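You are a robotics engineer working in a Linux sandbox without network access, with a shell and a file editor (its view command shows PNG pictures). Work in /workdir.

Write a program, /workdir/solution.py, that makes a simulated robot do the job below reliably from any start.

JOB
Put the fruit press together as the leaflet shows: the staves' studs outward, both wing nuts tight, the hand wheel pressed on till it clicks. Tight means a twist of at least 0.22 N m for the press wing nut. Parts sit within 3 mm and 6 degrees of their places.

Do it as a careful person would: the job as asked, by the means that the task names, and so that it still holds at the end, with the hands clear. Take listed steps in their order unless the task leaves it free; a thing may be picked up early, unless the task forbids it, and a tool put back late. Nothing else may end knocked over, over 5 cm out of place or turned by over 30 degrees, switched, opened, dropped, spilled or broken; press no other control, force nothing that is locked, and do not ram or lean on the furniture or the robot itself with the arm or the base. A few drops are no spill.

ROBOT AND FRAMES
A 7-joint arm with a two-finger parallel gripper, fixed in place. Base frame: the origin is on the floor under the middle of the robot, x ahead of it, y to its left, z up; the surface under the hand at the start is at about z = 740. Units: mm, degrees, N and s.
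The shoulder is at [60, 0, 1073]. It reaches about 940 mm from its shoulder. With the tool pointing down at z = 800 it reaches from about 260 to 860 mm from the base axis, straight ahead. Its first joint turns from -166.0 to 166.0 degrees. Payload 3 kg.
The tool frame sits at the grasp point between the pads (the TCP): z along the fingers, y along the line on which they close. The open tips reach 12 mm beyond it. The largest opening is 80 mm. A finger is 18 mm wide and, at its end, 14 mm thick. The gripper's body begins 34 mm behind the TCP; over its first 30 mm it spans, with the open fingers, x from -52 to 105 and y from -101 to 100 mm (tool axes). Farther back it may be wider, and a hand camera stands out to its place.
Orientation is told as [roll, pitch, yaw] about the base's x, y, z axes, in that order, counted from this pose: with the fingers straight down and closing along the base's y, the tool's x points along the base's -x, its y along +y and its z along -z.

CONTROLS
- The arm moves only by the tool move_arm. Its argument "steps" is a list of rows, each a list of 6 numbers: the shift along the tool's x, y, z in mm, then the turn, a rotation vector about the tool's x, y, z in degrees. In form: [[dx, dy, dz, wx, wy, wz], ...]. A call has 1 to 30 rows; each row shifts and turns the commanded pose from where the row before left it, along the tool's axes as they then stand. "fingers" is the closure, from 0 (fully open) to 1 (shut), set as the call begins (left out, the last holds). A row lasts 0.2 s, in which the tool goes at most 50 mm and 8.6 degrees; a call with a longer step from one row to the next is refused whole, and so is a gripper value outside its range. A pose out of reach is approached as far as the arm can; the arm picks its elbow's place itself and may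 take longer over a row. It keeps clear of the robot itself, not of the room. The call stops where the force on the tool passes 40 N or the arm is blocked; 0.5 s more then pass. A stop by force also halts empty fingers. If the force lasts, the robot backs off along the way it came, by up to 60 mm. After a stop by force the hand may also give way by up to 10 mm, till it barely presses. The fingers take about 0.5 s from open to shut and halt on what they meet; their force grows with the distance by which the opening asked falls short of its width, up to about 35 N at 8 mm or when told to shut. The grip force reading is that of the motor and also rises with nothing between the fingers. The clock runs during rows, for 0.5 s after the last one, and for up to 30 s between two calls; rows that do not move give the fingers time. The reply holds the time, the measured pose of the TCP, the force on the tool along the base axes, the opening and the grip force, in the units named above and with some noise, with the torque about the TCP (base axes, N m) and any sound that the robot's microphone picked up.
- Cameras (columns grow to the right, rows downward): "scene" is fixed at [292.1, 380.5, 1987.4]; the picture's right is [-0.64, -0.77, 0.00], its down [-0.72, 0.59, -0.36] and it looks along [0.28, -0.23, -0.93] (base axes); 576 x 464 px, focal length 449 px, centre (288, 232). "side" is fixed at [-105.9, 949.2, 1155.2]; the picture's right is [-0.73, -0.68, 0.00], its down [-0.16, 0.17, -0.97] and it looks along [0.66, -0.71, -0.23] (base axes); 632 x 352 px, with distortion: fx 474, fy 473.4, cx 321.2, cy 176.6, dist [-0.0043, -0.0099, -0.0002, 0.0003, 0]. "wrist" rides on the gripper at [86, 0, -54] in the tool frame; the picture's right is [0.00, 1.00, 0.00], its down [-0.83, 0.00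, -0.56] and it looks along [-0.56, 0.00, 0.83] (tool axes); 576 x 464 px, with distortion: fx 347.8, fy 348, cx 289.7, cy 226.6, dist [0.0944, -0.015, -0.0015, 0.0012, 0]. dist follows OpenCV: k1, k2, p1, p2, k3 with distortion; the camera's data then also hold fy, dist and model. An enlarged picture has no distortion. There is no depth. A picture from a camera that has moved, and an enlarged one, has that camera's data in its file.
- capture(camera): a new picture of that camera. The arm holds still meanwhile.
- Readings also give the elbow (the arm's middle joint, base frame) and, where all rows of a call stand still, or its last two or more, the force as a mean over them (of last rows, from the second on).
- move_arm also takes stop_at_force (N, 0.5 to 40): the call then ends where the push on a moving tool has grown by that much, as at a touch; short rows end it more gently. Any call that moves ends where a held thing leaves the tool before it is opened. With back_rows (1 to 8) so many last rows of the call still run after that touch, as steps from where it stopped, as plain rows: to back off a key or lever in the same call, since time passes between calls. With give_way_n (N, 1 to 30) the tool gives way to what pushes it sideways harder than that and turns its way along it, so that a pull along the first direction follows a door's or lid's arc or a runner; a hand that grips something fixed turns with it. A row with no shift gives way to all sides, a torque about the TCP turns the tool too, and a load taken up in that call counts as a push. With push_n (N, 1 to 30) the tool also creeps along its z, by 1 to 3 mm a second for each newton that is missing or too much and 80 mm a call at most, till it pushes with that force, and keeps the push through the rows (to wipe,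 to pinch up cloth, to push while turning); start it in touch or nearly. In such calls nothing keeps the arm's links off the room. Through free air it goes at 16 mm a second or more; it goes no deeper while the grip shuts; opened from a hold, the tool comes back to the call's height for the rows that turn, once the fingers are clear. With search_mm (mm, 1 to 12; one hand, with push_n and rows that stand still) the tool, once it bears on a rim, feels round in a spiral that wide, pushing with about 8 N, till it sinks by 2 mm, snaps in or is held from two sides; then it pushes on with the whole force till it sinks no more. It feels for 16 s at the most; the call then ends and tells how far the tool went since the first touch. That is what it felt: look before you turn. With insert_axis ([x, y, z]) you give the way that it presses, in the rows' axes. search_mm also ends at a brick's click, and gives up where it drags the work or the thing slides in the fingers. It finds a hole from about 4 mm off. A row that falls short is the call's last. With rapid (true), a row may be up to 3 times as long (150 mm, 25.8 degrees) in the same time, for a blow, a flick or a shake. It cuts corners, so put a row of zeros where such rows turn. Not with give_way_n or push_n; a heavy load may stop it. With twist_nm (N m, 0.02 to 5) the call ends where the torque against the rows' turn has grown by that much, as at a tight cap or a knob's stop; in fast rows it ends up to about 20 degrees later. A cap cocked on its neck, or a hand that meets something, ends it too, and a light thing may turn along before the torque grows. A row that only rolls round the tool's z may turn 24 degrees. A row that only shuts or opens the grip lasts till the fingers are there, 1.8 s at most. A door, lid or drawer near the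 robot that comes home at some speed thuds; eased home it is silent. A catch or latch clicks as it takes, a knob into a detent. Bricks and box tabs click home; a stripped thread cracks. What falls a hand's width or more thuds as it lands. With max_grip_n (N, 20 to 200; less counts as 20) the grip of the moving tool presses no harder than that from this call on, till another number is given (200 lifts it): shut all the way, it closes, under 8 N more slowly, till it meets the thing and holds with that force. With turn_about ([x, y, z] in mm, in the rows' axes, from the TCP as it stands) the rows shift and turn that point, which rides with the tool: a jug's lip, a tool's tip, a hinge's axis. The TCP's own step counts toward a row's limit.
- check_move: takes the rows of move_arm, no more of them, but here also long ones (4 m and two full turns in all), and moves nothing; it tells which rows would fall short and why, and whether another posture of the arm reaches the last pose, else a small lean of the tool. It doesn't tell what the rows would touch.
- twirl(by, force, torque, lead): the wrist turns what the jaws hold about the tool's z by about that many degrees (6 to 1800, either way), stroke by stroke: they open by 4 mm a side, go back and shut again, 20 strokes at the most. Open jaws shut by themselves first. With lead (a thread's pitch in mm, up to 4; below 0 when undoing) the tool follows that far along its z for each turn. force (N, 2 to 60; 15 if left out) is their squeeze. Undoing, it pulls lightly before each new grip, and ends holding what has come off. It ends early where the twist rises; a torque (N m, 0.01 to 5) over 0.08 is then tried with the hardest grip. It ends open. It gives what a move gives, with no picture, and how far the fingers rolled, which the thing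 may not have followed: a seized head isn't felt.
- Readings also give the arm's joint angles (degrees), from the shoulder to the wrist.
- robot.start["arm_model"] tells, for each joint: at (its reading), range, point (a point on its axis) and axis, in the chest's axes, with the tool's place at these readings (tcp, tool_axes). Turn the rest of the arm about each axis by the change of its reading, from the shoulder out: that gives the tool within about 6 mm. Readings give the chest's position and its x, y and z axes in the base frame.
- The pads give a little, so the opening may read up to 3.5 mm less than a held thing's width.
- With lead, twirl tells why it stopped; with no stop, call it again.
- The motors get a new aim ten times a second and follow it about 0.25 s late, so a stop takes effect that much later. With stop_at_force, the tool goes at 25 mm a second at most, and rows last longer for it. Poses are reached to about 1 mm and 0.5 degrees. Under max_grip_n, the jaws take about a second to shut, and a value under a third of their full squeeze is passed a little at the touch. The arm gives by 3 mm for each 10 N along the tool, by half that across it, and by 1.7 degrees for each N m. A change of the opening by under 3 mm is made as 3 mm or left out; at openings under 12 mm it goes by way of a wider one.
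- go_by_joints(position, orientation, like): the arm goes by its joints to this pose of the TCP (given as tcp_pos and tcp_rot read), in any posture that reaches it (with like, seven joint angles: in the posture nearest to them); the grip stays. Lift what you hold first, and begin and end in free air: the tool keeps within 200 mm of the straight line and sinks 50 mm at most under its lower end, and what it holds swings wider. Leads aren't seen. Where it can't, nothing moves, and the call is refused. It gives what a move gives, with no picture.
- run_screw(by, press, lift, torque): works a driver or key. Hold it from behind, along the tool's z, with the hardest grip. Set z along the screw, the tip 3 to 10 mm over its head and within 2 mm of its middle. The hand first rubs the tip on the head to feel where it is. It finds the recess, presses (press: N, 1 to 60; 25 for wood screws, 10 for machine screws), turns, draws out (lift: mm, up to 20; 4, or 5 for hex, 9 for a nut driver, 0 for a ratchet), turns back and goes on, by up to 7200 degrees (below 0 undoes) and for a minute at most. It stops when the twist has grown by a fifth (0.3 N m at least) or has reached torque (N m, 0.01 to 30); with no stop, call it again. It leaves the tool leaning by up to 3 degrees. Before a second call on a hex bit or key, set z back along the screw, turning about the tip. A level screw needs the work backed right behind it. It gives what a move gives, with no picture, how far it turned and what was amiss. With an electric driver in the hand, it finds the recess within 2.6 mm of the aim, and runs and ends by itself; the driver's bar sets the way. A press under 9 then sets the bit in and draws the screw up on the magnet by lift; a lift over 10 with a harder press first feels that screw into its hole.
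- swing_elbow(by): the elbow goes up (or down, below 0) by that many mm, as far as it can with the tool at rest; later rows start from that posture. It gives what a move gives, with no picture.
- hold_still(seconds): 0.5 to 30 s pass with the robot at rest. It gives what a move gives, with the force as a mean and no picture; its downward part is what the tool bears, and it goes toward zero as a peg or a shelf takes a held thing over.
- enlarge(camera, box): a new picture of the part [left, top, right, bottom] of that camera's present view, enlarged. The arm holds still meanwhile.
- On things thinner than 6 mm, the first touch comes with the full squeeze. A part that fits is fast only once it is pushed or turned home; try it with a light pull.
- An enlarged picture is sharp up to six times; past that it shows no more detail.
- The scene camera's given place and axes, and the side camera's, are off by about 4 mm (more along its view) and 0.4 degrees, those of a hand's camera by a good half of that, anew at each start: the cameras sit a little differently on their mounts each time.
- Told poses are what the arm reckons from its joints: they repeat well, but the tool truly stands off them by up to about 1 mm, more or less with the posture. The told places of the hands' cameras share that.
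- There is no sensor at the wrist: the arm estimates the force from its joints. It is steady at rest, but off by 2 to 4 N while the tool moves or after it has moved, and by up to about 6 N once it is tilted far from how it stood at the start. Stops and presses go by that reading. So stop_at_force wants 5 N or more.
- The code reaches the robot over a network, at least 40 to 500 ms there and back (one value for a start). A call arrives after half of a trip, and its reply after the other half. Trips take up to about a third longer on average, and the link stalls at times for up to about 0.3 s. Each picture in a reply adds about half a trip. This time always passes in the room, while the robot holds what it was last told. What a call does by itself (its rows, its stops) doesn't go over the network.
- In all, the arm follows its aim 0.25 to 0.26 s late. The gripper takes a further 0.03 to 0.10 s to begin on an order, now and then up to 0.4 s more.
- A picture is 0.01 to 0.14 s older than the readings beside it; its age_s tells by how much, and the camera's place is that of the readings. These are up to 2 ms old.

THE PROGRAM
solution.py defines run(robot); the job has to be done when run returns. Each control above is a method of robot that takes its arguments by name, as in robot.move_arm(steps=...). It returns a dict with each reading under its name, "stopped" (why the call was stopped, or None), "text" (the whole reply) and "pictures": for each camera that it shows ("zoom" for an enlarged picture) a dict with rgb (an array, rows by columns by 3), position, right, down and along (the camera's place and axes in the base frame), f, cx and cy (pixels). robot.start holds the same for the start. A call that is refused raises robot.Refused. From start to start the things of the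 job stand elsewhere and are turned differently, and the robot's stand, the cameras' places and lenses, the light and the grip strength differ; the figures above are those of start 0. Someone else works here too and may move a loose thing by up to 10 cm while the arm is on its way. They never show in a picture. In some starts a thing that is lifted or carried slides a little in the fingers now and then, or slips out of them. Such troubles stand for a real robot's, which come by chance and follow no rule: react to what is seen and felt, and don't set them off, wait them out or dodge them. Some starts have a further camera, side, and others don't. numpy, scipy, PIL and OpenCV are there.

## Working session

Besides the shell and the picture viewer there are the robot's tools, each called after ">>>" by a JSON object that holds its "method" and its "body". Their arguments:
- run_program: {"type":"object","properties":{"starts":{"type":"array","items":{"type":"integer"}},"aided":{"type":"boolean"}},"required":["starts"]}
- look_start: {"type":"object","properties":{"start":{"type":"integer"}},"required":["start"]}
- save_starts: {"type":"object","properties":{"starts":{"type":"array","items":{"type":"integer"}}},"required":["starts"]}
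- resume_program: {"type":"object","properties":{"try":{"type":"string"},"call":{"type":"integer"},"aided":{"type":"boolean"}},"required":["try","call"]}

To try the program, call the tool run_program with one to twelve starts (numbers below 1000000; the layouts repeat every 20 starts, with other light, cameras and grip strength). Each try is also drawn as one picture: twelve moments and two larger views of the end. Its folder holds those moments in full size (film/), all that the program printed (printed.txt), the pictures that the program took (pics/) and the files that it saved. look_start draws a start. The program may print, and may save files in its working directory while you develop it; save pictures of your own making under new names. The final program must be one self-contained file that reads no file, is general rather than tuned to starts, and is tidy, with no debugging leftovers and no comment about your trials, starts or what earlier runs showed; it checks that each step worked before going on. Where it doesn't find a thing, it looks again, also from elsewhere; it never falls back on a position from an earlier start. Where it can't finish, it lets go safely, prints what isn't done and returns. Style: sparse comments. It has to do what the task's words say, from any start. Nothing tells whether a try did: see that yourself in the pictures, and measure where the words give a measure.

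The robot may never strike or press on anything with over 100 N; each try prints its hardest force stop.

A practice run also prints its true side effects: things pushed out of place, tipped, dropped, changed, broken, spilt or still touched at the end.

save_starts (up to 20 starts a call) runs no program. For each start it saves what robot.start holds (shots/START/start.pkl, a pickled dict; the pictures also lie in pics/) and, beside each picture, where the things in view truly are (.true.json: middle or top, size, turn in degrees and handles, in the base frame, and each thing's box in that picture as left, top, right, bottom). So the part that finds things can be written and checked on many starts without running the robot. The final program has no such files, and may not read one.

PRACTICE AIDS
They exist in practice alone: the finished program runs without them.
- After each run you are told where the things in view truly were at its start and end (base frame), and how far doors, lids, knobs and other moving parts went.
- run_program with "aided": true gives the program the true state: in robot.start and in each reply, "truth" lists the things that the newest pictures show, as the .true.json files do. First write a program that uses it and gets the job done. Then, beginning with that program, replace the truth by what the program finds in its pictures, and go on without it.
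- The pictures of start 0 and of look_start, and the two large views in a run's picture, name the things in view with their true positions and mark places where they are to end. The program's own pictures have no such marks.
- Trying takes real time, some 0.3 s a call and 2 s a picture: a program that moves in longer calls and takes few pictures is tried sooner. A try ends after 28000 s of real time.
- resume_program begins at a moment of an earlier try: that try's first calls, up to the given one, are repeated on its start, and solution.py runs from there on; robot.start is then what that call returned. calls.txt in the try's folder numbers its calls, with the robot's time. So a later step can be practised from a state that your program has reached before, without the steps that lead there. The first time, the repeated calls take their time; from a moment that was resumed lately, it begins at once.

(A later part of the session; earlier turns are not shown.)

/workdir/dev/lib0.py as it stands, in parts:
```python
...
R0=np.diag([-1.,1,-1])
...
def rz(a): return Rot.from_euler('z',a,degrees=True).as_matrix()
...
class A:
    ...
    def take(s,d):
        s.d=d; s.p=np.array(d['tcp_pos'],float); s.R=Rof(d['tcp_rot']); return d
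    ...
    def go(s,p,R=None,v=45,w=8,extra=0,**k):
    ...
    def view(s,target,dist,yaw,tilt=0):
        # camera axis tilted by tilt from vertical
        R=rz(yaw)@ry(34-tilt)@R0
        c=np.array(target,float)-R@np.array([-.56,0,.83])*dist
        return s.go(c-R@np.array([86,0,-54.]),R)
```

>>> {"method": "run_program", "body": {"starts": [0]}}

```text
start 0: the program ran to its end; ended at 32 s after 18 calls; force stops 0; side effects: none; picture: runs/003_start0/film.png
truly, at the start (base frame, mm): stave ring middle [495.0, -81.0, 751.0], turned 162.0 degrees; basket stave middle [549.0, 504.0, 750.0], turned 173.0 degrees; basket stave middle [685.0, 609.0, 746.0], turned -154.0 degrees; basket stave middle [585.0, 426.0, 770.0], turned 102.0 degrees; basket stave middle [527.0, 342.0, 749.0], turned -59.0 degrees; basket stave middle [679.0, 274.0, 798.0], turned 30.0 degrees; basket stave middle [824.0, 187.0, 750.0], turned -58.0 degrees; basket stave middle [504.0, 122.0, 746.0], turned 173.0 degrees; basket stave middle [428.0, 316.0, 746.0], turned -25.0 degrees; basket hoop middle [774.0, -138.0, 749.0], turned 165.0 degrees; press yoke middle [812.0, 383.0, 789.0], turned -91.0 degrees; post sleeve middle [715.0, 435.0, 810.0], turned -90.0 degrees; post sleeve middle [715.0, 335.0, 810.0], turned -90.0 degrees; press wing nut middle [572.0, -377.0, 749.0], turned 149.0 degrees; press wing nut middle [537.0, -300.0, 749.0], turned 32.0 degrees; hand wheel middle [805.0, -337.0, 755.0], turned 32.0 degrees
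truly, at the end (base frame, mm): stave ring middle [495.0, -81.0, 751.0], turned 162.0 degrees; basket stave middle [549.0, 504.0, 750.0], turned 173.0 degrees; basket stave middle [685.0, 609.0, 746.0], turned -154.0 degrees; basket stave middle [585.0, 426.0, 770.0], turned 102.0 degrees; basket stave middle [527.0, 342.0, 749.0], turned -59.0 degrees; basket stave middle [679.0, 274.0, 798.0], turned 30.0 degrees; basket stave middle [824.0, 187.0, 750.0], turned -58.0 degrees; basket stave middle [504.0, 122.0, 746.0], turned 173.0 degrees; basket stave middle [428.0, 316.0, 746.0], turned -25.0 degrees; basket hoop middle [774.0, -138.0, 749.0], turned 165.0 degrees; press yoke middle [812.0, 383.0, 789.0], turned -91.0 degrees; post sleeve middle [715.0, 435.0, 810.0], turned -90.0 degrees; post sleeve middle [715.0, 335.0, 810.0], turned -90.0 degrees; press wing nut middle [572.0, -377.0, 749.0], turned 149.0 degrees; press wing nut middle [537.0, -300.0, 749.0], turned 32.0 degrees; hand wheel middle [805.0, -337.0, 755.0], turned 32.0 degrees
32.5, 0.1]
force: [-0.7, 0.1, -0.9]
wrist_torque: [-0.18, -0.01, 0.07]
opening: 79.9
gripper_force: 0.0
joint angles: [2.0, 59.7, 12.7, 32.4, -5.3, 120.5, 10.2]
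elbow: [373.0, 29.0, 1163.0]
out of reach, approached as far as the arm can: row 10 (row 10: the arm is stretched; short by 17.0 mm and 1.0 degrees)
joints allow a turn about the tool's z of: [110.0, -220.0]
chest position: [0.1, -0.0, 1073.1]
chest axes: [[1.0, 0.0001, 0.0], [-0.0001, 1.0, 0.0], [0.0, 0.0, 1.0]]
dict_keys(['stopped', 'text', 'clock', 'tcp_pos', 'tcp_rot', 'force', 'wrist_torque', 'opening', 'gripper_force', 'joint angles', 'elbow', 'out of reach, approached as far as the arm can', "joints allow a turn about the tool's z of", 'chest position', 'chest axes', 'pictures'])
1.4623351097106934
go [536.1 -81.  882.4] err [0.1 0.4 1.1] [ 0.1 -0.2  0. ] F [-2.6, -0.1, -1.8] op 79.9 stop None [] t 3.4 clk 5.9
go [449.8 -81.  891.1] err [-0.  -1.3  0.3] [-0.  -0.  -0.1] F [-2.5, 1.5, -0.8] op 79.9 stop None [] t 2.6 clk 7.7
go [ 755.3 -138.   921.4] err [-0.5 -0.8 -0.8] [0.2 0.2 0.2] F [-2.9, 0.2, -0.5] op 79.9 stop None [] t 2.6 clk 9.8
go [ 806.9 -337.   870. ] err [-28.2 104.7  25.4] [-0.1  0.   0. ] F [-1.6, 0.8, -1.4] op 79.9 stop None [] t 2.2 clk 11.4
go [ 580.3 -340.   843.2] err [0.1 0.  1.1] [ 0.3 -0.1 -0.1] F [-1.9, -0.1, -1.5] op 79.9 stop None [] t 6.2 clk 14.8
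go [ 500 -200 1100] err [ 2.2 -0.6  0.5] [-0.2  0.1  0. ] F [-2.6, 1.4, -1.3] op 79.9 stop None [] t 6.4 clk 17.7
go [ 840.8 -230.   989.3] err [-0.8 -0.8  0.6] [-0.1  0.2 -0.1] F [-2.1, 1.1, -3.2] op 79.9 stop None [] t 5.6 clk 20.8
go [ 500  100 1100] err [ 1.2  1.4 -2.2] [ 0.1 -0.3  0.4] F [-3.0, -0.3, -1.5] op 79.9 stop None [] t 5.6 clk 26.0
go [726.6 383.  993.5] err [-0.9  1.1 -0.7] [ 0.2  0.3 -0. ] F [-2.2, 1.8, -1.8] op 79.9 stop None [] t 3.8 clk 28.6
go [662.8 380.  980.3] err [15.2  0.4  2.2] [-0.1 -7.6 -0.2] F [-2.6, 0.1, -2.8] op 79.9 stop None [] t 3.3 clk 30.3
2.0374910831451416
clock: 31.6
tcp_pos: [678.0, 380.3, 982.6]
tcp_rot: [0.2, 21.4, 0.2]
force: [-2.4, 0.1, -2.9]
mean force: [-2.46, 0.07, -2.92]
wrist_torque: [0.17, 0.02, 0.0]
opening: 79.9
gripper_force: 0.1
joint angles: [23.6, 66.3, 18.3, 25.5, -5.1, 107.4, 32.9]
elbow: [344.2, 151.9, 1128.0]
chest position: [0.1, -0.0, 1073.1]
chest axes: [[1.0, 0.0, 0.0], [0.0, 1.0, 0.0], [0.0, 0.0, 1.0]]
1.306959867477417
would fall short: row 1 (row 1: the arm is stretched; short by 315.0 mm and 0.0 degrees; no clear posture reaches the last pose from here)
```

```bash
cd /workdir; ls runs; cat runs/003*/printed.txt; ls runs/003*/pics | grep png
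```

```text
002_start0
003_start0
go [ 731.1  100.  1007.6] err [-12.7 -11.    4.8] [-0.1 -1.5 -0.1] F [-0.7, 0.1, -0.9] op 79.9 stop None [] t 4.8 clk 3.1
clock: 3.1
tcp_pos: [718.4, 89.0, 1012.4]
tcp_rot: [0.2, 32.5, 0.1]
force: [-0.7, 0.1, -0.9]
wrist_torque: [-0.18, -0.01, 0.07]
opening: 79.9
gripper_force: 0.0
joint angles: [2.0, 59.7, 12.7, 32.4, -5.3, 120.5, 10.2]
elbow: [373.0, 29.0, 1163.0]
out of reach, approached as far as the arm can: row 10 (row 10: the arm is stretched; short by 17.0 mm and 1.0 degrees)
joints allow a turn about the tool's z of: [110.0, -220.0]
chest position: [0.1, -0.0, 1073.1]
chest axes: [[1.0, 0.0001, 0.0], [-0.0001, 1.0, 0.0], [0.0, 0.0, 1.0]]
dict_keys(['stopped', 'text', 'clock', 'tcp_pos', 'tcp_rot', 'force', 'wrist_torque', 'opening', 'gripper_force', 'joint angles', 'elbow', 'out of reach, approached as far as the arm can', "joints allow a turn about the tool's z of", 'chest position', 'chest axes', 'pictures'])
1.4623351097106934
go [536.1 -81.  882.4] err [0.1 0.4 1.1] [ 0.1 -0.2  0. ] F [-2.6, -0.1, -1.8] op 79.9 stop None [] t 3.4 clk 5.9
go [449.8 -81.  891.1] err [-0.  -1.3  0.3] [-0.  -0.  -0.1] F [-2.5, 1.5, -0.8] op 79.9 stop None [] t 2.6 clk 7.7
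go [ 755.3 -138.   921.4] err [-0.5 -0.8 -0.8] [0.2 0.2 0.2] F [-2.9, 0.2, -0.5] op 79.9 stop None [] t 2.6 clk 9.8
go [ 806.9 -337.   870. ] err [-28.2 104.7  25.4] [-0.1  0.   0. ] F [-1.6, 0.8, -1.4] op 79.9 stop None [] t 2.2 clk 11.4
go [ 580.3 -340.   843.2] err [0.1 0.  1.1] [ 0.3 -0.1 -0.1] F [-1.9, -0.1, -1.5] op 79.9 stop None [] t 6.2 clk 14.8
go [ 500 -200 1100] err [ 2.2 -0.6  0.5] [-0.2  0.1  0. ] F [-2.6, 1.4, -1.3] op 79.9 stop None [] t 6.4 clk 17.7
go [ 840.8 -230.   989.3] err [-0.8 -0.8  0.6] [-0.1  0.2 -0.1] F [-2.1, 1.1, -3.2] op 79.9 stop None [] t 5.6 clk 20.8
go [ 500  100 1100] err [ 1.2  1.4 -2.2] [ 0.1 -0.3  0.4] F [-3.0, -0.3, -1.5] op 79.9 stop None [] t 5.6 clk 26.0
go [726.6 383.  993.5] err [-0.9  1.1 -0.7] [ 0.2  0.3 -0. ] F [-2.2, 1.8, -1.8] op 79.9 stop None [] t 3.8 clk 28.6
go [662.8 380.  980.3] err [15.2  0.4  2.2] [-0.1 -7.6 -0.2] F [-2.6, 0.1, -2.8] op 79.9 stop None [] t 3.3 clk 30.3
2.0374910831451416
clock: 31.6
tcp_pos: [678.0, 380.3, 982.6]
tcp_rot: [0.2, 21.4, 0.2]
force: [-2.4, 0.1, -2.9]
mean force: [-2.46, 0.07, -2.92]
wrist_torque: [0.17, 0.02, 0.0]
opening: 79.9
gripper_force: 0.1
joint angles: [23.6, 66.3, 18.3, 25.5, -5.1, 107.4, 32.9]
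elbow: [344.2, 151.9, 1128.0]
chest position: [0.1, -0.0, 1073.1]
chest axes: [[1.0, 0.0, 0.0], [0.0, 1.0, 0.0], [0.0, 0.0, 1.0]]
1.306959867477417
would fall short: row 1 (row 1: the arm is stretched; short by 315.0 mm and 0.0 degrees; no clear posture reaches the last pose from here)
000_scene.png
000_side.png
000_wrist.png
002_zoom.png
013_zoom.png
014_zoom.png
015_zoom.png
016_zoom.png
```

```bash
cd /workdir; cat > dev/mont.py <<'E'
import sys
from PIL import Image
def mont(files,out,cols=2,scale=1.0):
    ims=[Image.open(f).convert('RGB') for f in files]
    ims=[i.resize((int(i.width*scale),int(i.height*scale)),Image.LANCZOS) for i in ims]
    w=max(i.width for i in ims);h=max(i.height for i in ims)
    W=Image.new('RGB',(w*cols,h*((len(ims)+cols-1)//cols)))
    for k,i in enumerate(ims): W.paste(i,(w*(k%cols),h*(k//cols)))
    W.save(out)
if __name__=='__main__':
    mont(sys.argv[4:],sys.argv[1],int(sys.argv[2]),float(sys.argv[3]))
E
python3 dev/mont.py /tmp/a.png 2 1 runs/003*/pics/01[3-6]_zoom.png
```

```text
(no output)
```

View /tmp/a.png

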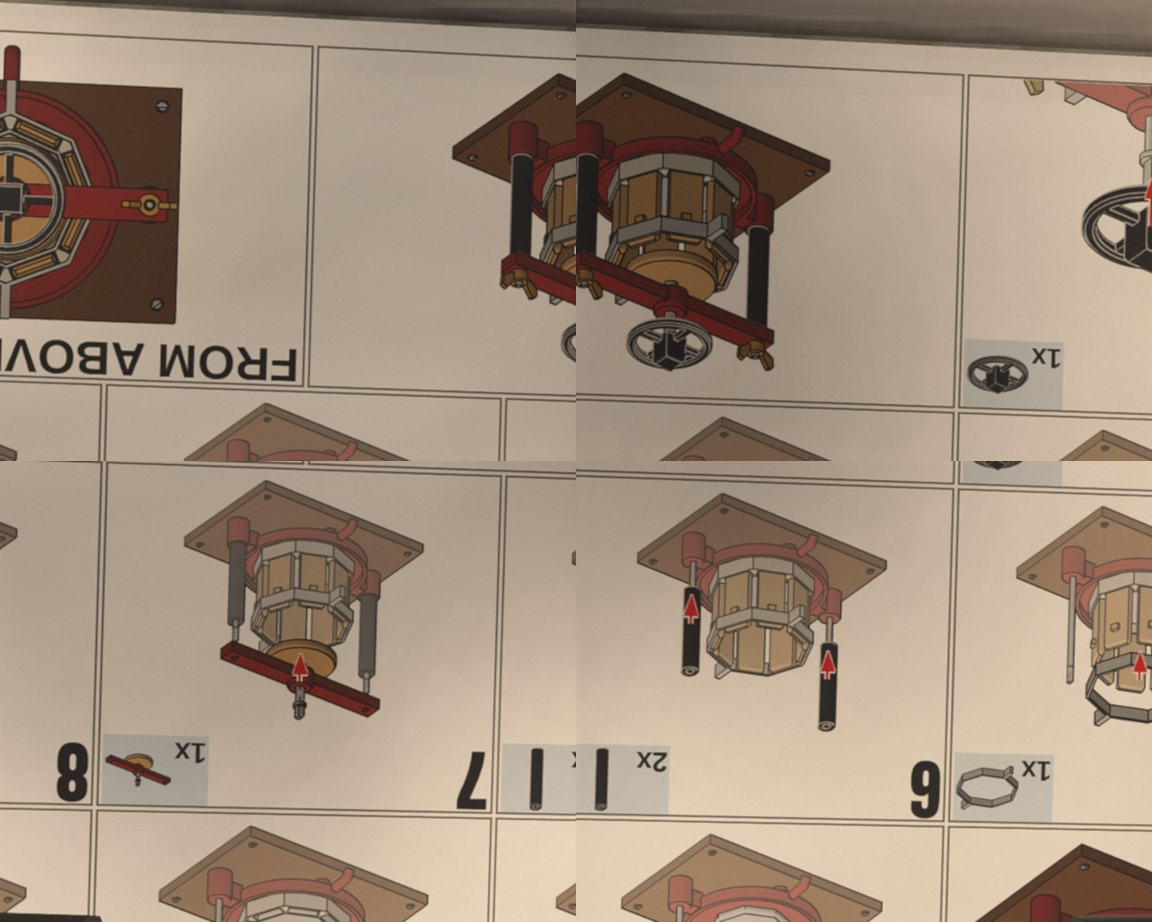

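```bash
cd /workdir; cat dev/lib0.py > solution.py; cat >> solution.py <<'E'
def run(robot):
    a=A(robot)
    def cap(z=None):
        t=time.time(); robot.capture(camera='wrist'); print('cap',time.time()-t)
    a.view([1000,-230,860],440,0,55)
    robot.enlarge(camera='wrist',box=[140,110,440,350]); cap()
    a.view([495,-81,755],200,0,0); cap()
    a.view([495,-81,755],200,0,40); cap()
    a.view([555,-340,750],170,0,10); cap()
    a.view([537,-300,750],150,60,40); cap()
    a.view([537,-300,750],150,-60,40); cap()
    a.view([805,-337,755],190,-22,45); cap()
    a.view([774,-138,750],240,-10,35); cap()
    a.go([550,-50,1100],R0)
    a.view([690,100,770],330,0,15); cap()
    a.view([690,100,840],330,0,60); cap()
    a.go([550,-50,1100],R0)
    a.view([690,100,840],360,70,55); cap()
    a.go([550,100,1100],R0)
    a.view([812,383,800],300,10,45); cap()
    a.view([640,380,770],300,20,15); cap()
    a.view([679,274,800],200,30,55); cap()
    a.go([550,100,1100],R0)
    a.view([504,122,746],170,0,0); cap()
    a.view([504,122,746],170,0,55); cap()
    a.go([450,200,1000],R0)
    robot.capture(camera='side')
    robot.capture(camera='scene')
    robot.enlarge(camera='side',box=[250,40,450,200])
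    a.go([450,200,1000],rz(90)@R0)
    robot.enlarge(camera='side',box=[250,40,450,200])
    robot.move_arm(steps=[[0]*6],fingers=1)
    cap()
E
```

```text
(no output)
```

>>> {"method": "run_program", "body": {"starts": [0]}}

```text
start 0: the program ran to its end; ended at 63 s after 45 calls; force stops 0; side effects: none; picture: runs/004_start0/film.png
truly, at the start (base frame, mm): stave ring middle [495.0, -81.0, 751.0], turned 162.0 degrees; basket stave middle [549.0, 504.0, 750.0], turned 173.0 degrees; basket stave middle [685.0, 609.0, 746.0], turned -154.0 degrees; basket stave middle [585.0, 426.0, 770.0], turned 102.0 degrees; basket stave middle [527.0, 342.0, 749.0], turned -59.0 degrees; basket stave middle [679.0, 274.0, 798.0], turned 30.0 degrees; basket stave middle [824.0, 187.0, 750.0], turned -58.0 degrees; basket stave middle [504.0, 122.0, 746.0], turned 173.0 degrees; basket stave middle [428.0, 316.0, 746.0], turned -25.0 degrees; basket hoop middle [774.0, -138.0, 749.0], turned 165.0 degrees; press yoke middle [812.0, 383.0, 789.0], turned -91.0 degrees; post sleeve middle [715.0, 435.0, 810.0], turned -90.0 degrees; post sleeve middle [715.0, 335.0, 810.0], turned -90.0 degrees; press wing nut middle [572.0, -377.0, 749.0], turned 149.0 degrees; press wing nut middle [537.0, -300.0, 749.0], turned 32.0 degrees; hand wheel middle [805.0, -337.0, 755.0], turned 32.0 degrees
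truly, at the end (base frame, mm): stave ring middle [495.0, -81.0, 751.0], turned 162.0 degrees; basket stave middle [549.0, 504.0, 750.0], turned 173.0 degrees; basket stave middle [685.0, 609.0, 746.0], turned -154.0 degrees; basket stave middle [585.0, 426.0, 770.0], turned 102.0 degrees; basket stave middle [527.0, 342.0, 749.0], turned -59.0 degrees; basket stave middle [679.0, 274.0, 798.0], turned 30.0 degrees; basket stave middle [824.0, 187.0, 750.0], turned -58.0 degrees; basket stave middle [504.0, 122.0, 746.0], turned 173.0 degrees; basket stave middle [428.0, 316.0, 746.0], turned -25.0 degrees; basket hoop middle [774.0, -138.0, 749.0], turned 165.0 degrees; press yoke middle [812.0, 383.0, 789.0], turned -91.0 degrees; post sleeve middle [715.0, 435.0, 810.0], turned -90.0 degrees; post sleeve middle [715.0, 335.0, 810.0], turned -90.0 degrees; press wing nut middle [572.0, -377.0, 749.0], turned 149.0 degrees; press wing nut middle [537.0, -300.0, 749.0], turned 32.0 degrees; hand wheel middle [805.0, -337.0, 755.0], turned 32.0 degrees
-0.8 -0.3 -1.1] [-0.4  0.5  0.3] F [-2.2, 1.7, -2.0] op 79.9 stop None [] t 4.4 clk 10.1
cap 1.5699477195739746
go [ 534.3 -304.7  820.3] err [ 0.5 -0.2  0.1] [ 0.6 -0.1 -0.4] F [-1.8, 0.3, -1.5] op 79.9 stop None [] t 5.0 clk 13.0
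cap 2.1481447219848633
go [ 534.3 -295.3  820.3] err [ 0.1 -0.8 -0.8] [0.3 0.  0.2] F [-3.5, 0.7, -0.9] op 79.9 stop None [] t 7.9 clk 17.3
cap 1.6493184566497803
go [ 768.1 -322.1  852.9] err [-0.3  1.4  1. ] [-0.  -0.  -0.2] F [-3.0, 0.7, -1.7] op 79.9 stop None [] t 4.2 clk 19.8
cap 2.736057758331299
go [ 723.8 -129.2  894.3] err [ 0.5 -1.1 -0.1] [-0.2 -0.   0.1] F [-2.9, 1.4, -2.0] op 79.9 stop None [] t 5.2 clk 23.0
cap 1.4726097583770752
go [ 550  -50 1100] err [ 0.5  0.4 -0.2] [0.1 0.  0.2] F [-4.0, 0.1, -1.4] op 79.9 stop None [] t 5.4 clk 26.2
go [ 668.2  100.  1010.1] err [-0.7  1.3  0.6] [ 0.2  0.1 -0.1] F [-2.5, -0.4, -1.2] op 79.9 stop None [] t 3.8 clk 28.0
cap 1.4332802295684814
go [504.8 100.  994.3] err [-0.8 -0.6 -0.9] [-0.1 -0.4 -0. ] F [-2.3, 2.3, -2.0] op 79.9 stop None [] t 4.0 clk 30.4
cap 1.7344746589660645
go [ 550  -50 1100] err [ 0.3 -0.6  0.4] [-0.2  0.  -0.1] F [-2.7, 0.5, -4.8] op 79.9 stop None [] t 3.3 clk 32.6
go [ 623.1  -83.9 1027.1] err [ 0.6  0.2 -0.8] [-0.1  0.3  0. ] F [-2.4, 1.9, -3.1] op 79.9 stop None [] t 5.7 clk 35.5
cap 2.222959041595459
go [ 550  100 1100] err [-0.5 -0.1  0.5] [ 0.  -0.1  0. ] F [-1.9, 1.7, -2.6] op 79.9 stop None [] t 4.4 clk 39.3
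go [696.1 362.6 975.8] err [0.3 0.2 0.6] [-0.2  0.1  0.2] F [-2.7, 0.5, -1.6] op 79.9 stop None [] t 4.6 clk 42.6
cap 1.4016180038452148
go [626.8 375.2 981.1] err [ 0.2 -0.4 -0.3] [-0.   0.  -0.2] F [-2.3, 0.3, -1.3] op 79.9 stop None [] t 3.3 clk 45.3
cap 1.953350305557251
go [623.2 241.8 895.2] err [-0.6  0.5  1.2] [ 0.1 -0.2 -0.1] F [-0.9, 1.4, -3.8] op 79.9 stop None [] t 4.2 clk 47.6
cap 1.6576752662658691
go [ 550  100 1100] err [ 0.1  0.  -0.6] [0.1 0.1 0.4] F [-2.5, 0.8, -2.7] op 79.9 stop None [] t 2.9 clk 50.0
go [545.1 122.  823.4] err [0.4 0.2 0.7] [ 0.2  0.2 -0.3] F [-1.3, 1.0, -1.3] op 79.9 stop None [] t 2.6 clk 52.1
cap 1.8143784999847412
go [464.2 122.  824. ] err [-1.   0.4  0.3] [-0.4 -0.   0.3] F [-3.5, 0.2, -1.9] op 79.9 stop None [] t 3.1 clk 54.8
cap 1.3828072547912598
go [ 450  200 1000] err [-0.3  1.1 -1.6] [ 0.6 -0.1  0. ] F [-1.9, 1.5, -2.3] op 79.9 stop None [] t 2.5 clk 57.0
go [ 450  200 1000] err [ 1.3 -0.2 -0.5] [ 0.1  0.1 -0.3] F [-3.9, 0.9, -1.1] op 79.9 stop None [] t 5.2 clk 61.2
cap 2.2787704467773438
```

```bash
cd /workdir; cut -c1-170 runs/004*/printed.txt | grep -v '^cap' ; grep ^cap runs/004*/printed.txt | head -3; ls runs/004*/pics | grep png | tr '\n' ' '
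```

```text
go [ 738.7 -230.  1093. ] err [-0.1 -0.5  0.7] [0.2 0.2 0.2] F [-0.7, 2.2, -0.8] op 79.9 stop None [] t 3.9 clk 2.3
go [536.1 -81.  862.4] err [ 0.9 -0.1 -1.7] [ 0.2 -0.5 -0.1] F [-1.7, 0.7, -2.4] op 79.9 stop None [] t 4.5 clk 5.4
go [457.4 -81.  863.7] err [-1.  -0.4  0.9] [-0.   0.1 -0.2] F [-2.4, 1.7, -1.2] op 79.9 stop None [] t 3.5 clk 7.6
go [ 582.  -340.   833.3] err [-0.8 -0.3 -1.1] [-0.4  0.5  0.3] F [-2.2, 1.7, -2.0] op 79.9 stop None [] t 4.4 clk 10.1
go [ 534.3 -304.7  820.3] err [ 0.5 -0.2  0.1] [ 0.6 -0.1 -0.4] F [-1.8, 0.3, -1.5] op 79.9 stop None [] t 5.0 clk 13.0
go [ 534.3 -295.3  820.3] err [ 0.1 -0.8 -0.8] [0.3 0.  0.2] F [-3.5, 0.7, -0.9] op 79.9 stop None [] t 7.9 clk 17.3
go [ 768.1 -322.1  852.9] err [-0.3  1.4  1. ] [-0.  -0.  -0.2] F [-3.0, 0.7, -1.7] op 79.9 stop None [] t 4.2 clk 19.8
go [ 723.8 -129.2  894.3] err [ 0.5 -1.1 -0.1] [-0.2 -0.   0.1] F [-2.9, 1.4, -2.0] op 79.9 stop None [] t 5.2 clk 23.0
go [ 550  -50 1100] err [ 0.5  0.4 -0.2] [0.1 0.  0.2] F [-4.0, 0.1, -1.4] op 79.9 stop None [] t 5.4 clk 26.2
go [ 668.2  100.  1010.1] err [-0.7  1.3  0.6] [ 0.2  0.1 -0.1] F [-2.5, -0.4, -1.2] op 79.9 stop None [] t 3.8 clk 28.0
go [504.8 100.  994.3] err [-0.8 -0.6 -0.9] [-0.1 -0.4 -0. ] F [-2.3, 2.3, -2.0] op 79.9 stop None [] t 4.0 clk 30.4
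go [ 550  -50 1100] err [ 0.3 -0.6  0.4] [-0.2  0.  -0.1] F [-2.7, 0.5, -4.8] op 79.9 stop None [] t 3.3 clk 32.6
go [ 623.1  -83.9 1027.1] err [ 0.6  0.2 -0.8] [-0.1  0.3  0. ] F [-2.4, 1.9, -3.1] op 79.9 stop None [] t 5.7 clk 35.5
go [ 550  100 1100] err [-0.5 -0.1  0.5] [ 0.  -0.1  0. ] F [-1.9, 1.7, -2.6] op 79.9 stop None [] t 4.4 clk 39.3
go [696.1 362.6 975.8] err [0.3 0.2 0.6] [-0.2  0.1  0.2] F [-2.7, 0.5, -1.6] op 79.9 stop None [] t 4.6 clk 42.6
go [626.8 375.2 981.1] err [ 0.2 -0.4 -0.3] [-0.   0.  -0.2] F [-2.3, 0.3, -1.3] op 79.9 stop None [] t 3.3 clk 45.3
go [623.2 241.8 895.2] err [-0.6  0.5  1.2] [ 0.1 -0.2 -0.1] F [-0.9, 1.4, -3.8] op 79.9 stop None [] t 4.2 clk 47.6
go [ 550  100 1100] err [ 0.1  0.  -0.6] [0.1 0.1 0.4] F [-2.5, 0.8, -2.7] op 79.9 stop None [] t 2.9 clk 50.0
go [545.1 122.  823.4] err [0.4 0.2 0.7] [ 0.2  0.2 -0.3] F [-1.3, 1.0, -1.3] op 79.9 stop None [] t 2.6 clk 52.1
go [464.2 122.  824. ] err [-1.   0.4  0.3] [-0.4 -0.   0.3] F [-3.5, 0.2, -1.9] op 79.9 stop None [] t 3.1 clk 54.8
go [ 450  200 1000] err [-0.3  1.1 -1.6] [ 0.6 -0.1  0. ] F [-1.9, 1.5, -2.3] op 79.9 stop None [] t 2.5 clk 57.0
go [ 450  200 1000] err [ 1.3 -0.2 -0.5] [ 0.1  0.1 -0.3] F [-3.9, 0.9, -1.1] op 79.9 stop None [] t 5.2 clk 61.2
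cap 2.344575881958008
cap 2.0960965156555176
cap 1.8982264995574951
000_scene.png 000_side.png 000_wrist.png 002_zoom.png 003_wrist.png 006_wrist.png 008_wrist.png 010_wrist.png 013_wrist.png 015_wrist.png 018_wrist.png 020_wrist.png 024_wrist.png 026_wrist.png 030_wrist.png 034_wrist.png 037_wrist.png 039_wrist.png 043_wrist.png 045_wrist.png 047_side.png 049_scene.png 050_zoom.png 052_zoom.png 055_wrist.png 
```

```bash
cd /workdir/runs/004*/pics; python3 -c "
from PIL import Image
Image.open('002_zoom.png').rotate(180).resize((1152,928),Image.LANCZOS).save('/tmp/l.png')"; python3 /workdir/dev/mont.py /tmp/a.png 3 1 006_wrist.png 008_wrist.png 010_wrist.png 013_wrist.png 015_wrist.png 018_wrist.png; python3 /workdir/dev/mont.py /tmp/b.png 3 1 020_wrist.png 024_wrist.png 026_wrist.png 030_wrist.png 034_wrist.png 037_wrist.png;  python3 /workdir/dev/mont.py /tmp/c.png 3 1 039_wrist.png 043_wrist.png 045_wrist.png 050_zoom.png 052_zoom.png 055_wrist.png
```

```text
(no output)
```

View /tmp/l.png

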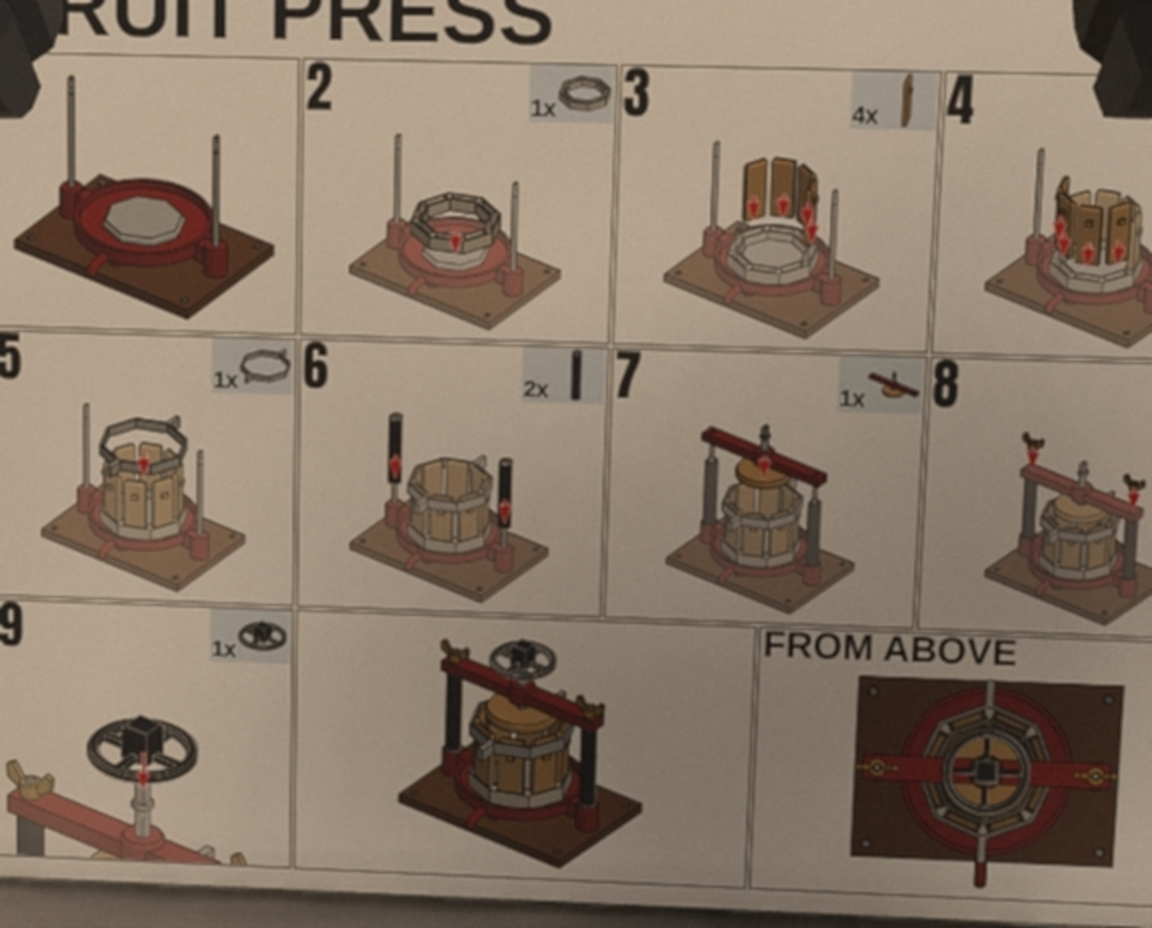

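View /tmp/a.png

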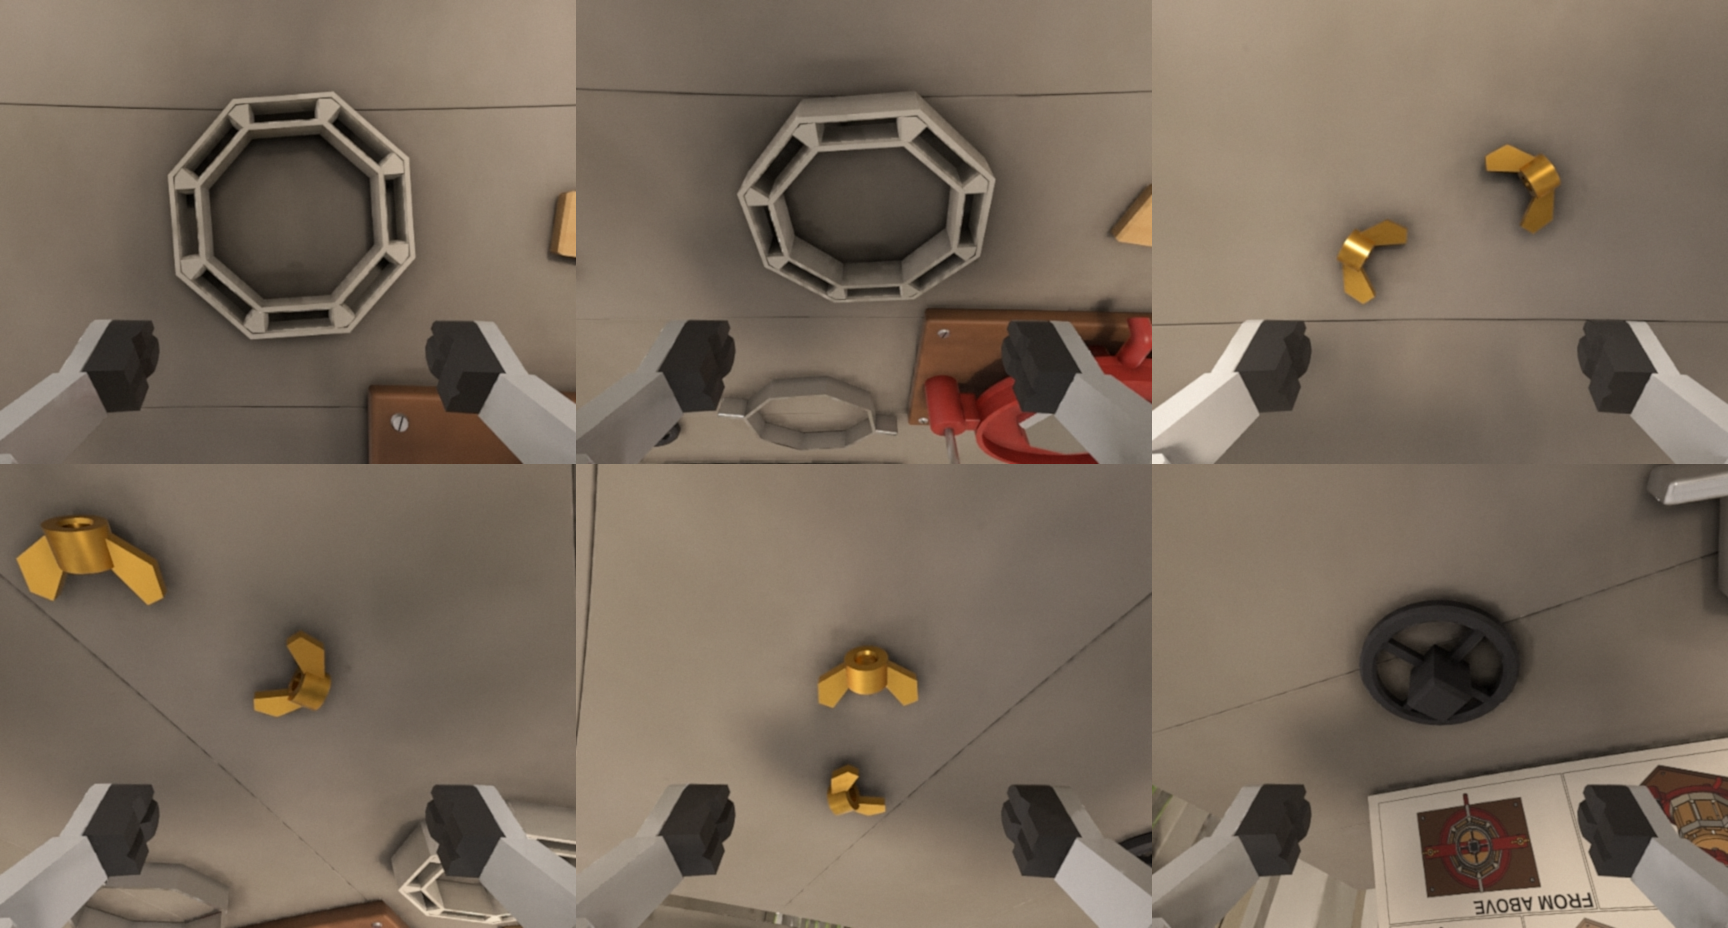

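View /tmp/b.png

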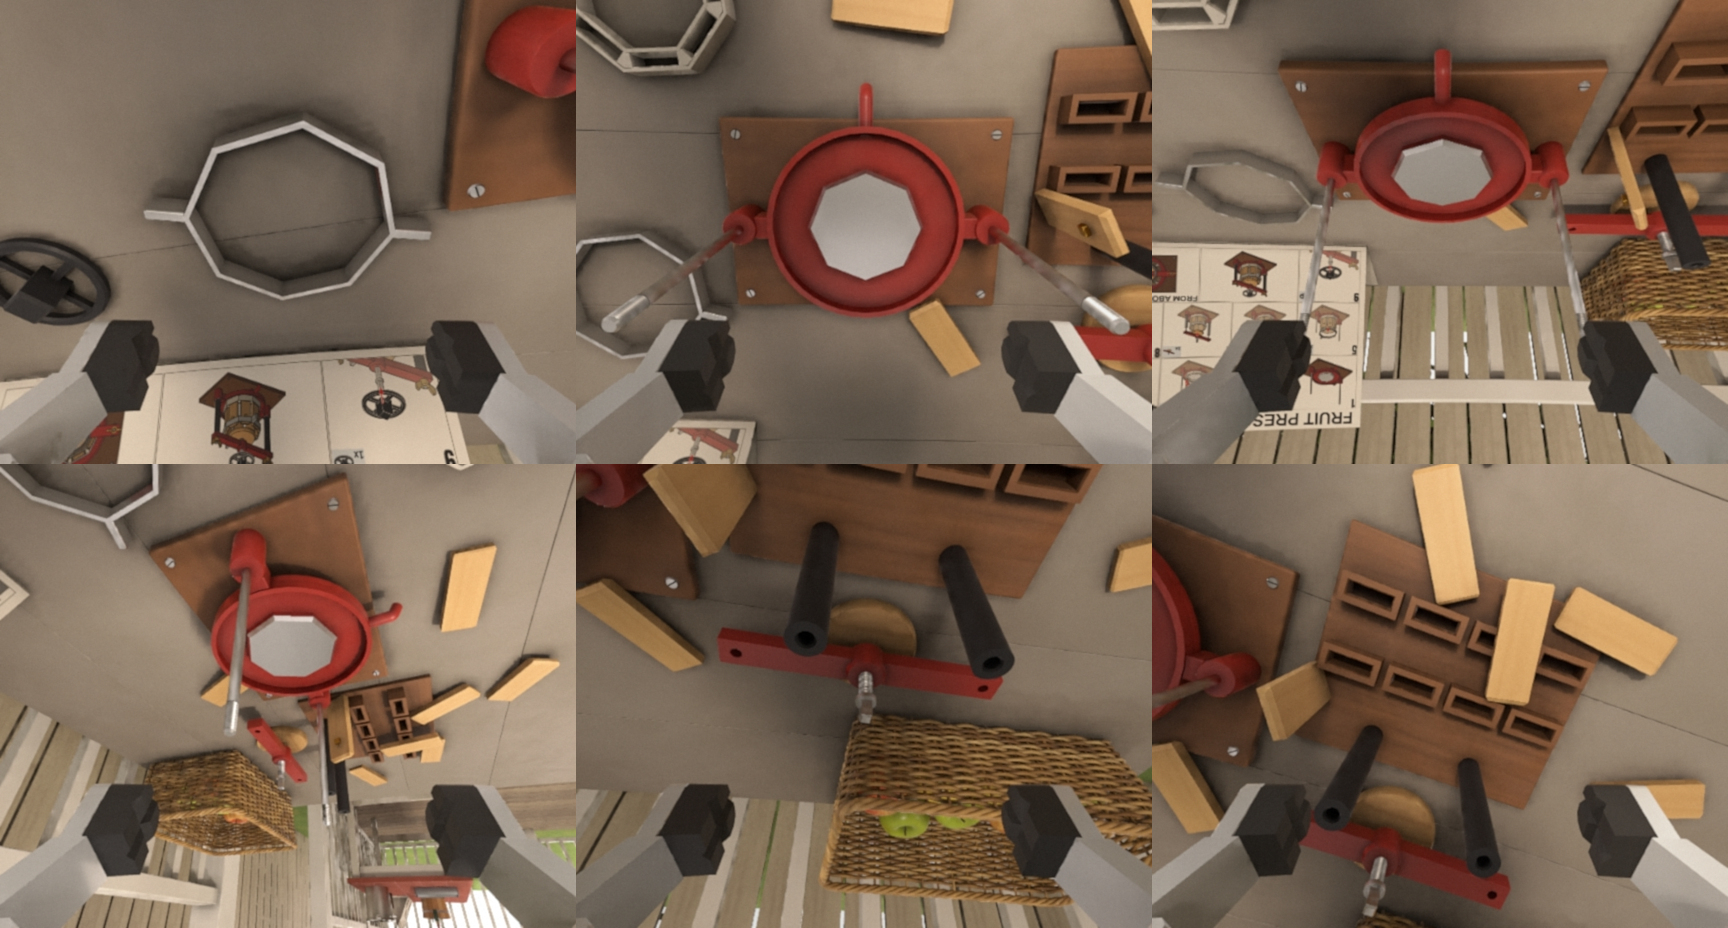

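View /tmp/c.png

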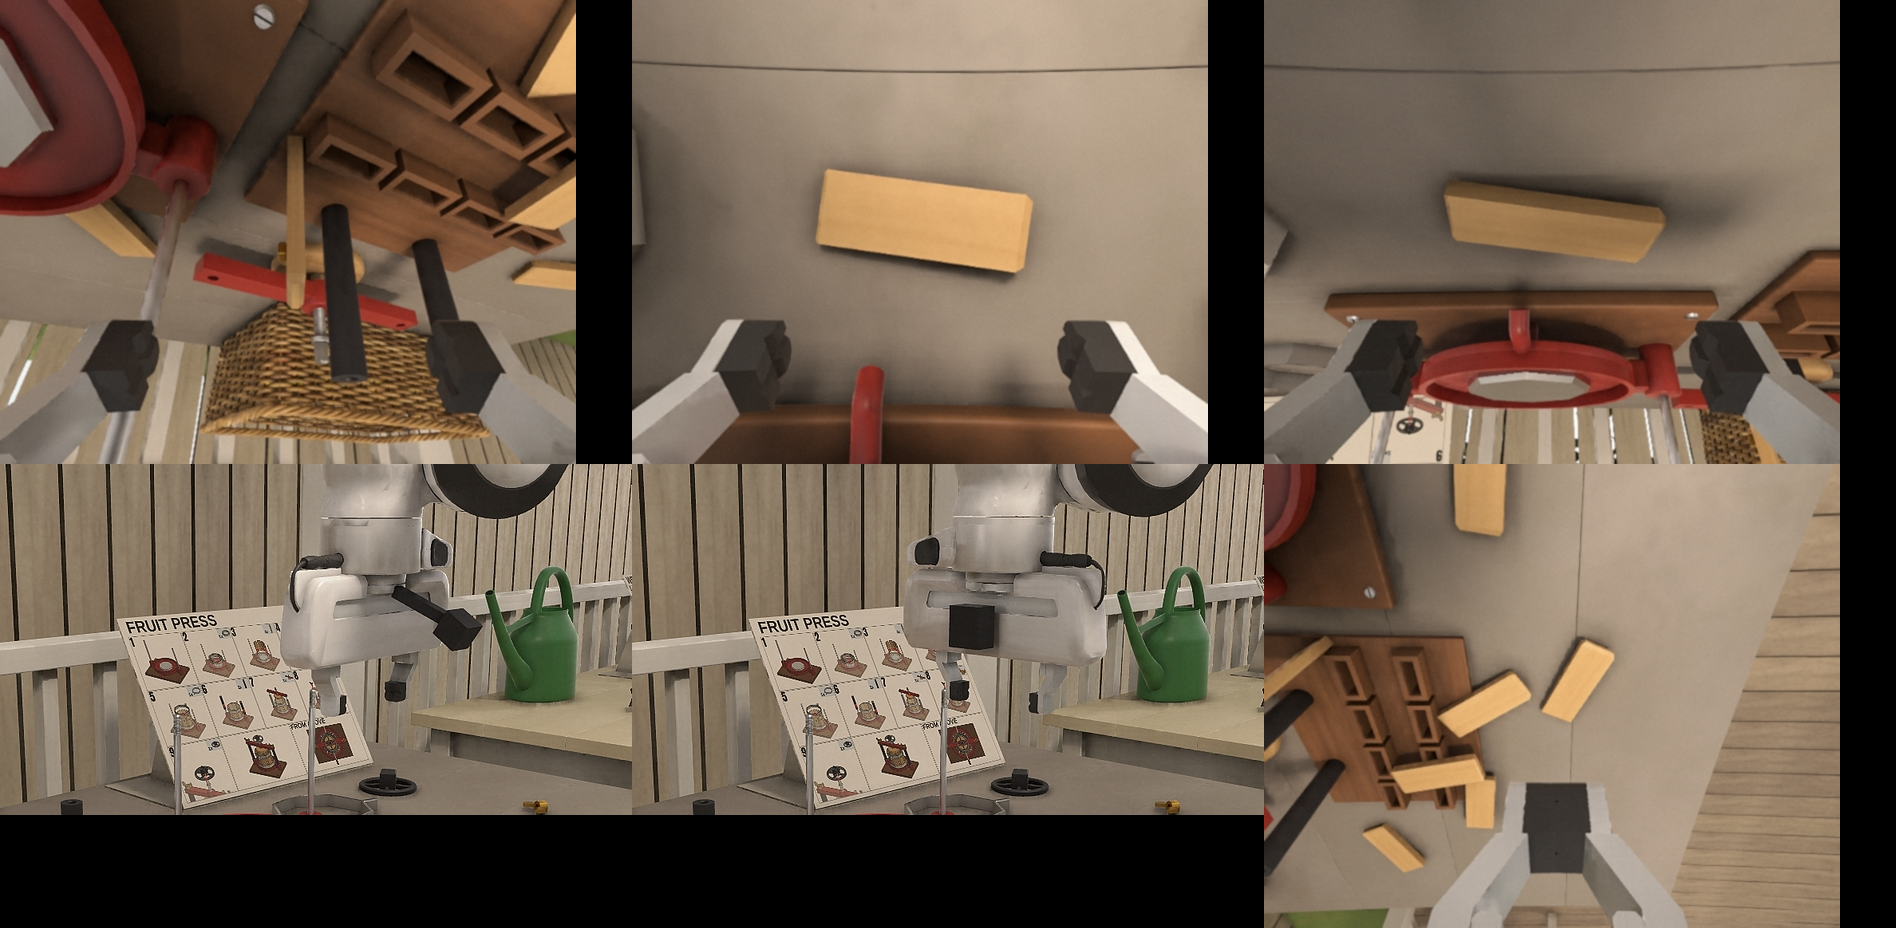

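```bash
cd /workdir; cat dev/lib0.py > solution.py; cat >> solution.py <<'E'
def run(robot):
    a=A(robot)
    log=[]
    def z(size,dist):
        h=min(232,size/2/dist*348)
        robot.enlarge(camera='wrist',box=[290-h*1.24,227-h*.975,290+h*1.23,227+h*.975])
    def v(t,dist,yaw,tilt,size):
        a.view(t,dist,yaw,tilt); z(size,dist)
    print('T0',time.time())
    if abs(robot.start['tcp_pos'][0]-425)<1:
        a.go([500,0,1100],R0)
        v([690,100,780],330,0,15,290)
        v([690,100,780],330,90,25,290)
        v([690,100,780],330,170,35,290)
        v([690,100,780],330,-70,35,290)
        v([690,100,780],300,0,50,290)
        v([690,-12,930],170,0,70,60)
        v([690,-12,790],250,20,60,90)
        v([690,100,780],220,0,25,170)
        a.go([550,100,1100],R0)
        v([812,383,800],330,10,35,230)
        v([812,383,800],330,50,45,230)
        v([812,383,800],260,25,60,110)
        v([812,383,800],300,-30,55,230)
        v([715,335,870],200,0,30,50)
        v([679,274,800],240,-40,50,130)
        v([679,274,800],200,30,55,130)
        v([679,274,800],220,100,45,130)
        v([640,380,770],330,20,15,280)
    elif abs(robot.start['tcp_pos'][0]-386.5)<1:
        v([396,-82,755],220,0,0,165)
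        v([396,-82,755],220,90,35,165)
        v([396,-82,755],220,180,45,165)
        v([396,-82,755],200,-40,25,165)
        v([535,-301,750],160,0,5,60)
        v([535,-301,750],160,-73,55,60)
        v([535,-301,750],160,17,60,60)
        v([535,-301,750],160,107,50,60)
        v([754,-412,755],200,-25,45,110)
        v([754,-412,755],230,-5,65,110)
        v([778,-134,750],260,0,30,210)
        v([778,-134,750],260,-50,50,210)
        a.go([550,0,1100],R0)
        v([555,194,750],200,0,10,120)
        v([555,194,750],200,60,50,120)
        v([555,194,750],200,-30,55,120)
    else:
        a.go([500,0,900],R0)
        for dp in ([2,0,0],[0,0,0],[0,0,0],[.5,0,0],[.5,0,0],[.5,0,0],[-.5,0,0],[-.5,0,0],[0,1,0],[0,0,1],[0,0,-1],[0,-1,0],[10,0,0],[-10,0,0],[0,0,10],[0,0,-10]):
            p0=a.p.copy(); d=a.take(robot.move_arm(steps=[list(a.R.T@np.array(dp))+[0,0,0]]))
            print(dp,np.round(a.p-p0,1),d['tcp_pos'],d['tcp_rot'],d['force'],d['clock'])
        for k in range(2):
            d=a.take(robot.hold_still(seconds=1)); print(d['tcp_pos'],d['tcp_rot'],d['force'],d['clock'])
        for rot in ([0,0,150],[45,0,0],[80,0,90],[0,0,0]):
            t=time.time()
            try:
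                d=a.take(robot.go_by_joints(position=[450,0,1000],orientation=rot)); print(d['tcp_pos'],d['tcp_rot'],d['joint angles'],d['clock'],time.time()-t)
            except robot.Refused as e: print(e)
        print(d['text'])
        for f in (.5,.55,.52,.9,.88,1,0):
            d=a.take(robot.move_arm(steps=[[0]*6],fingers=f)); print(f,d['opening'],d['gripper_force'],d['clock'])
            if f in (.5,1,0): robot.enlarge(camera='wrist',box=[100,200,480,464])
    print('T1',time.time())
E
```

```text
(no output)
```

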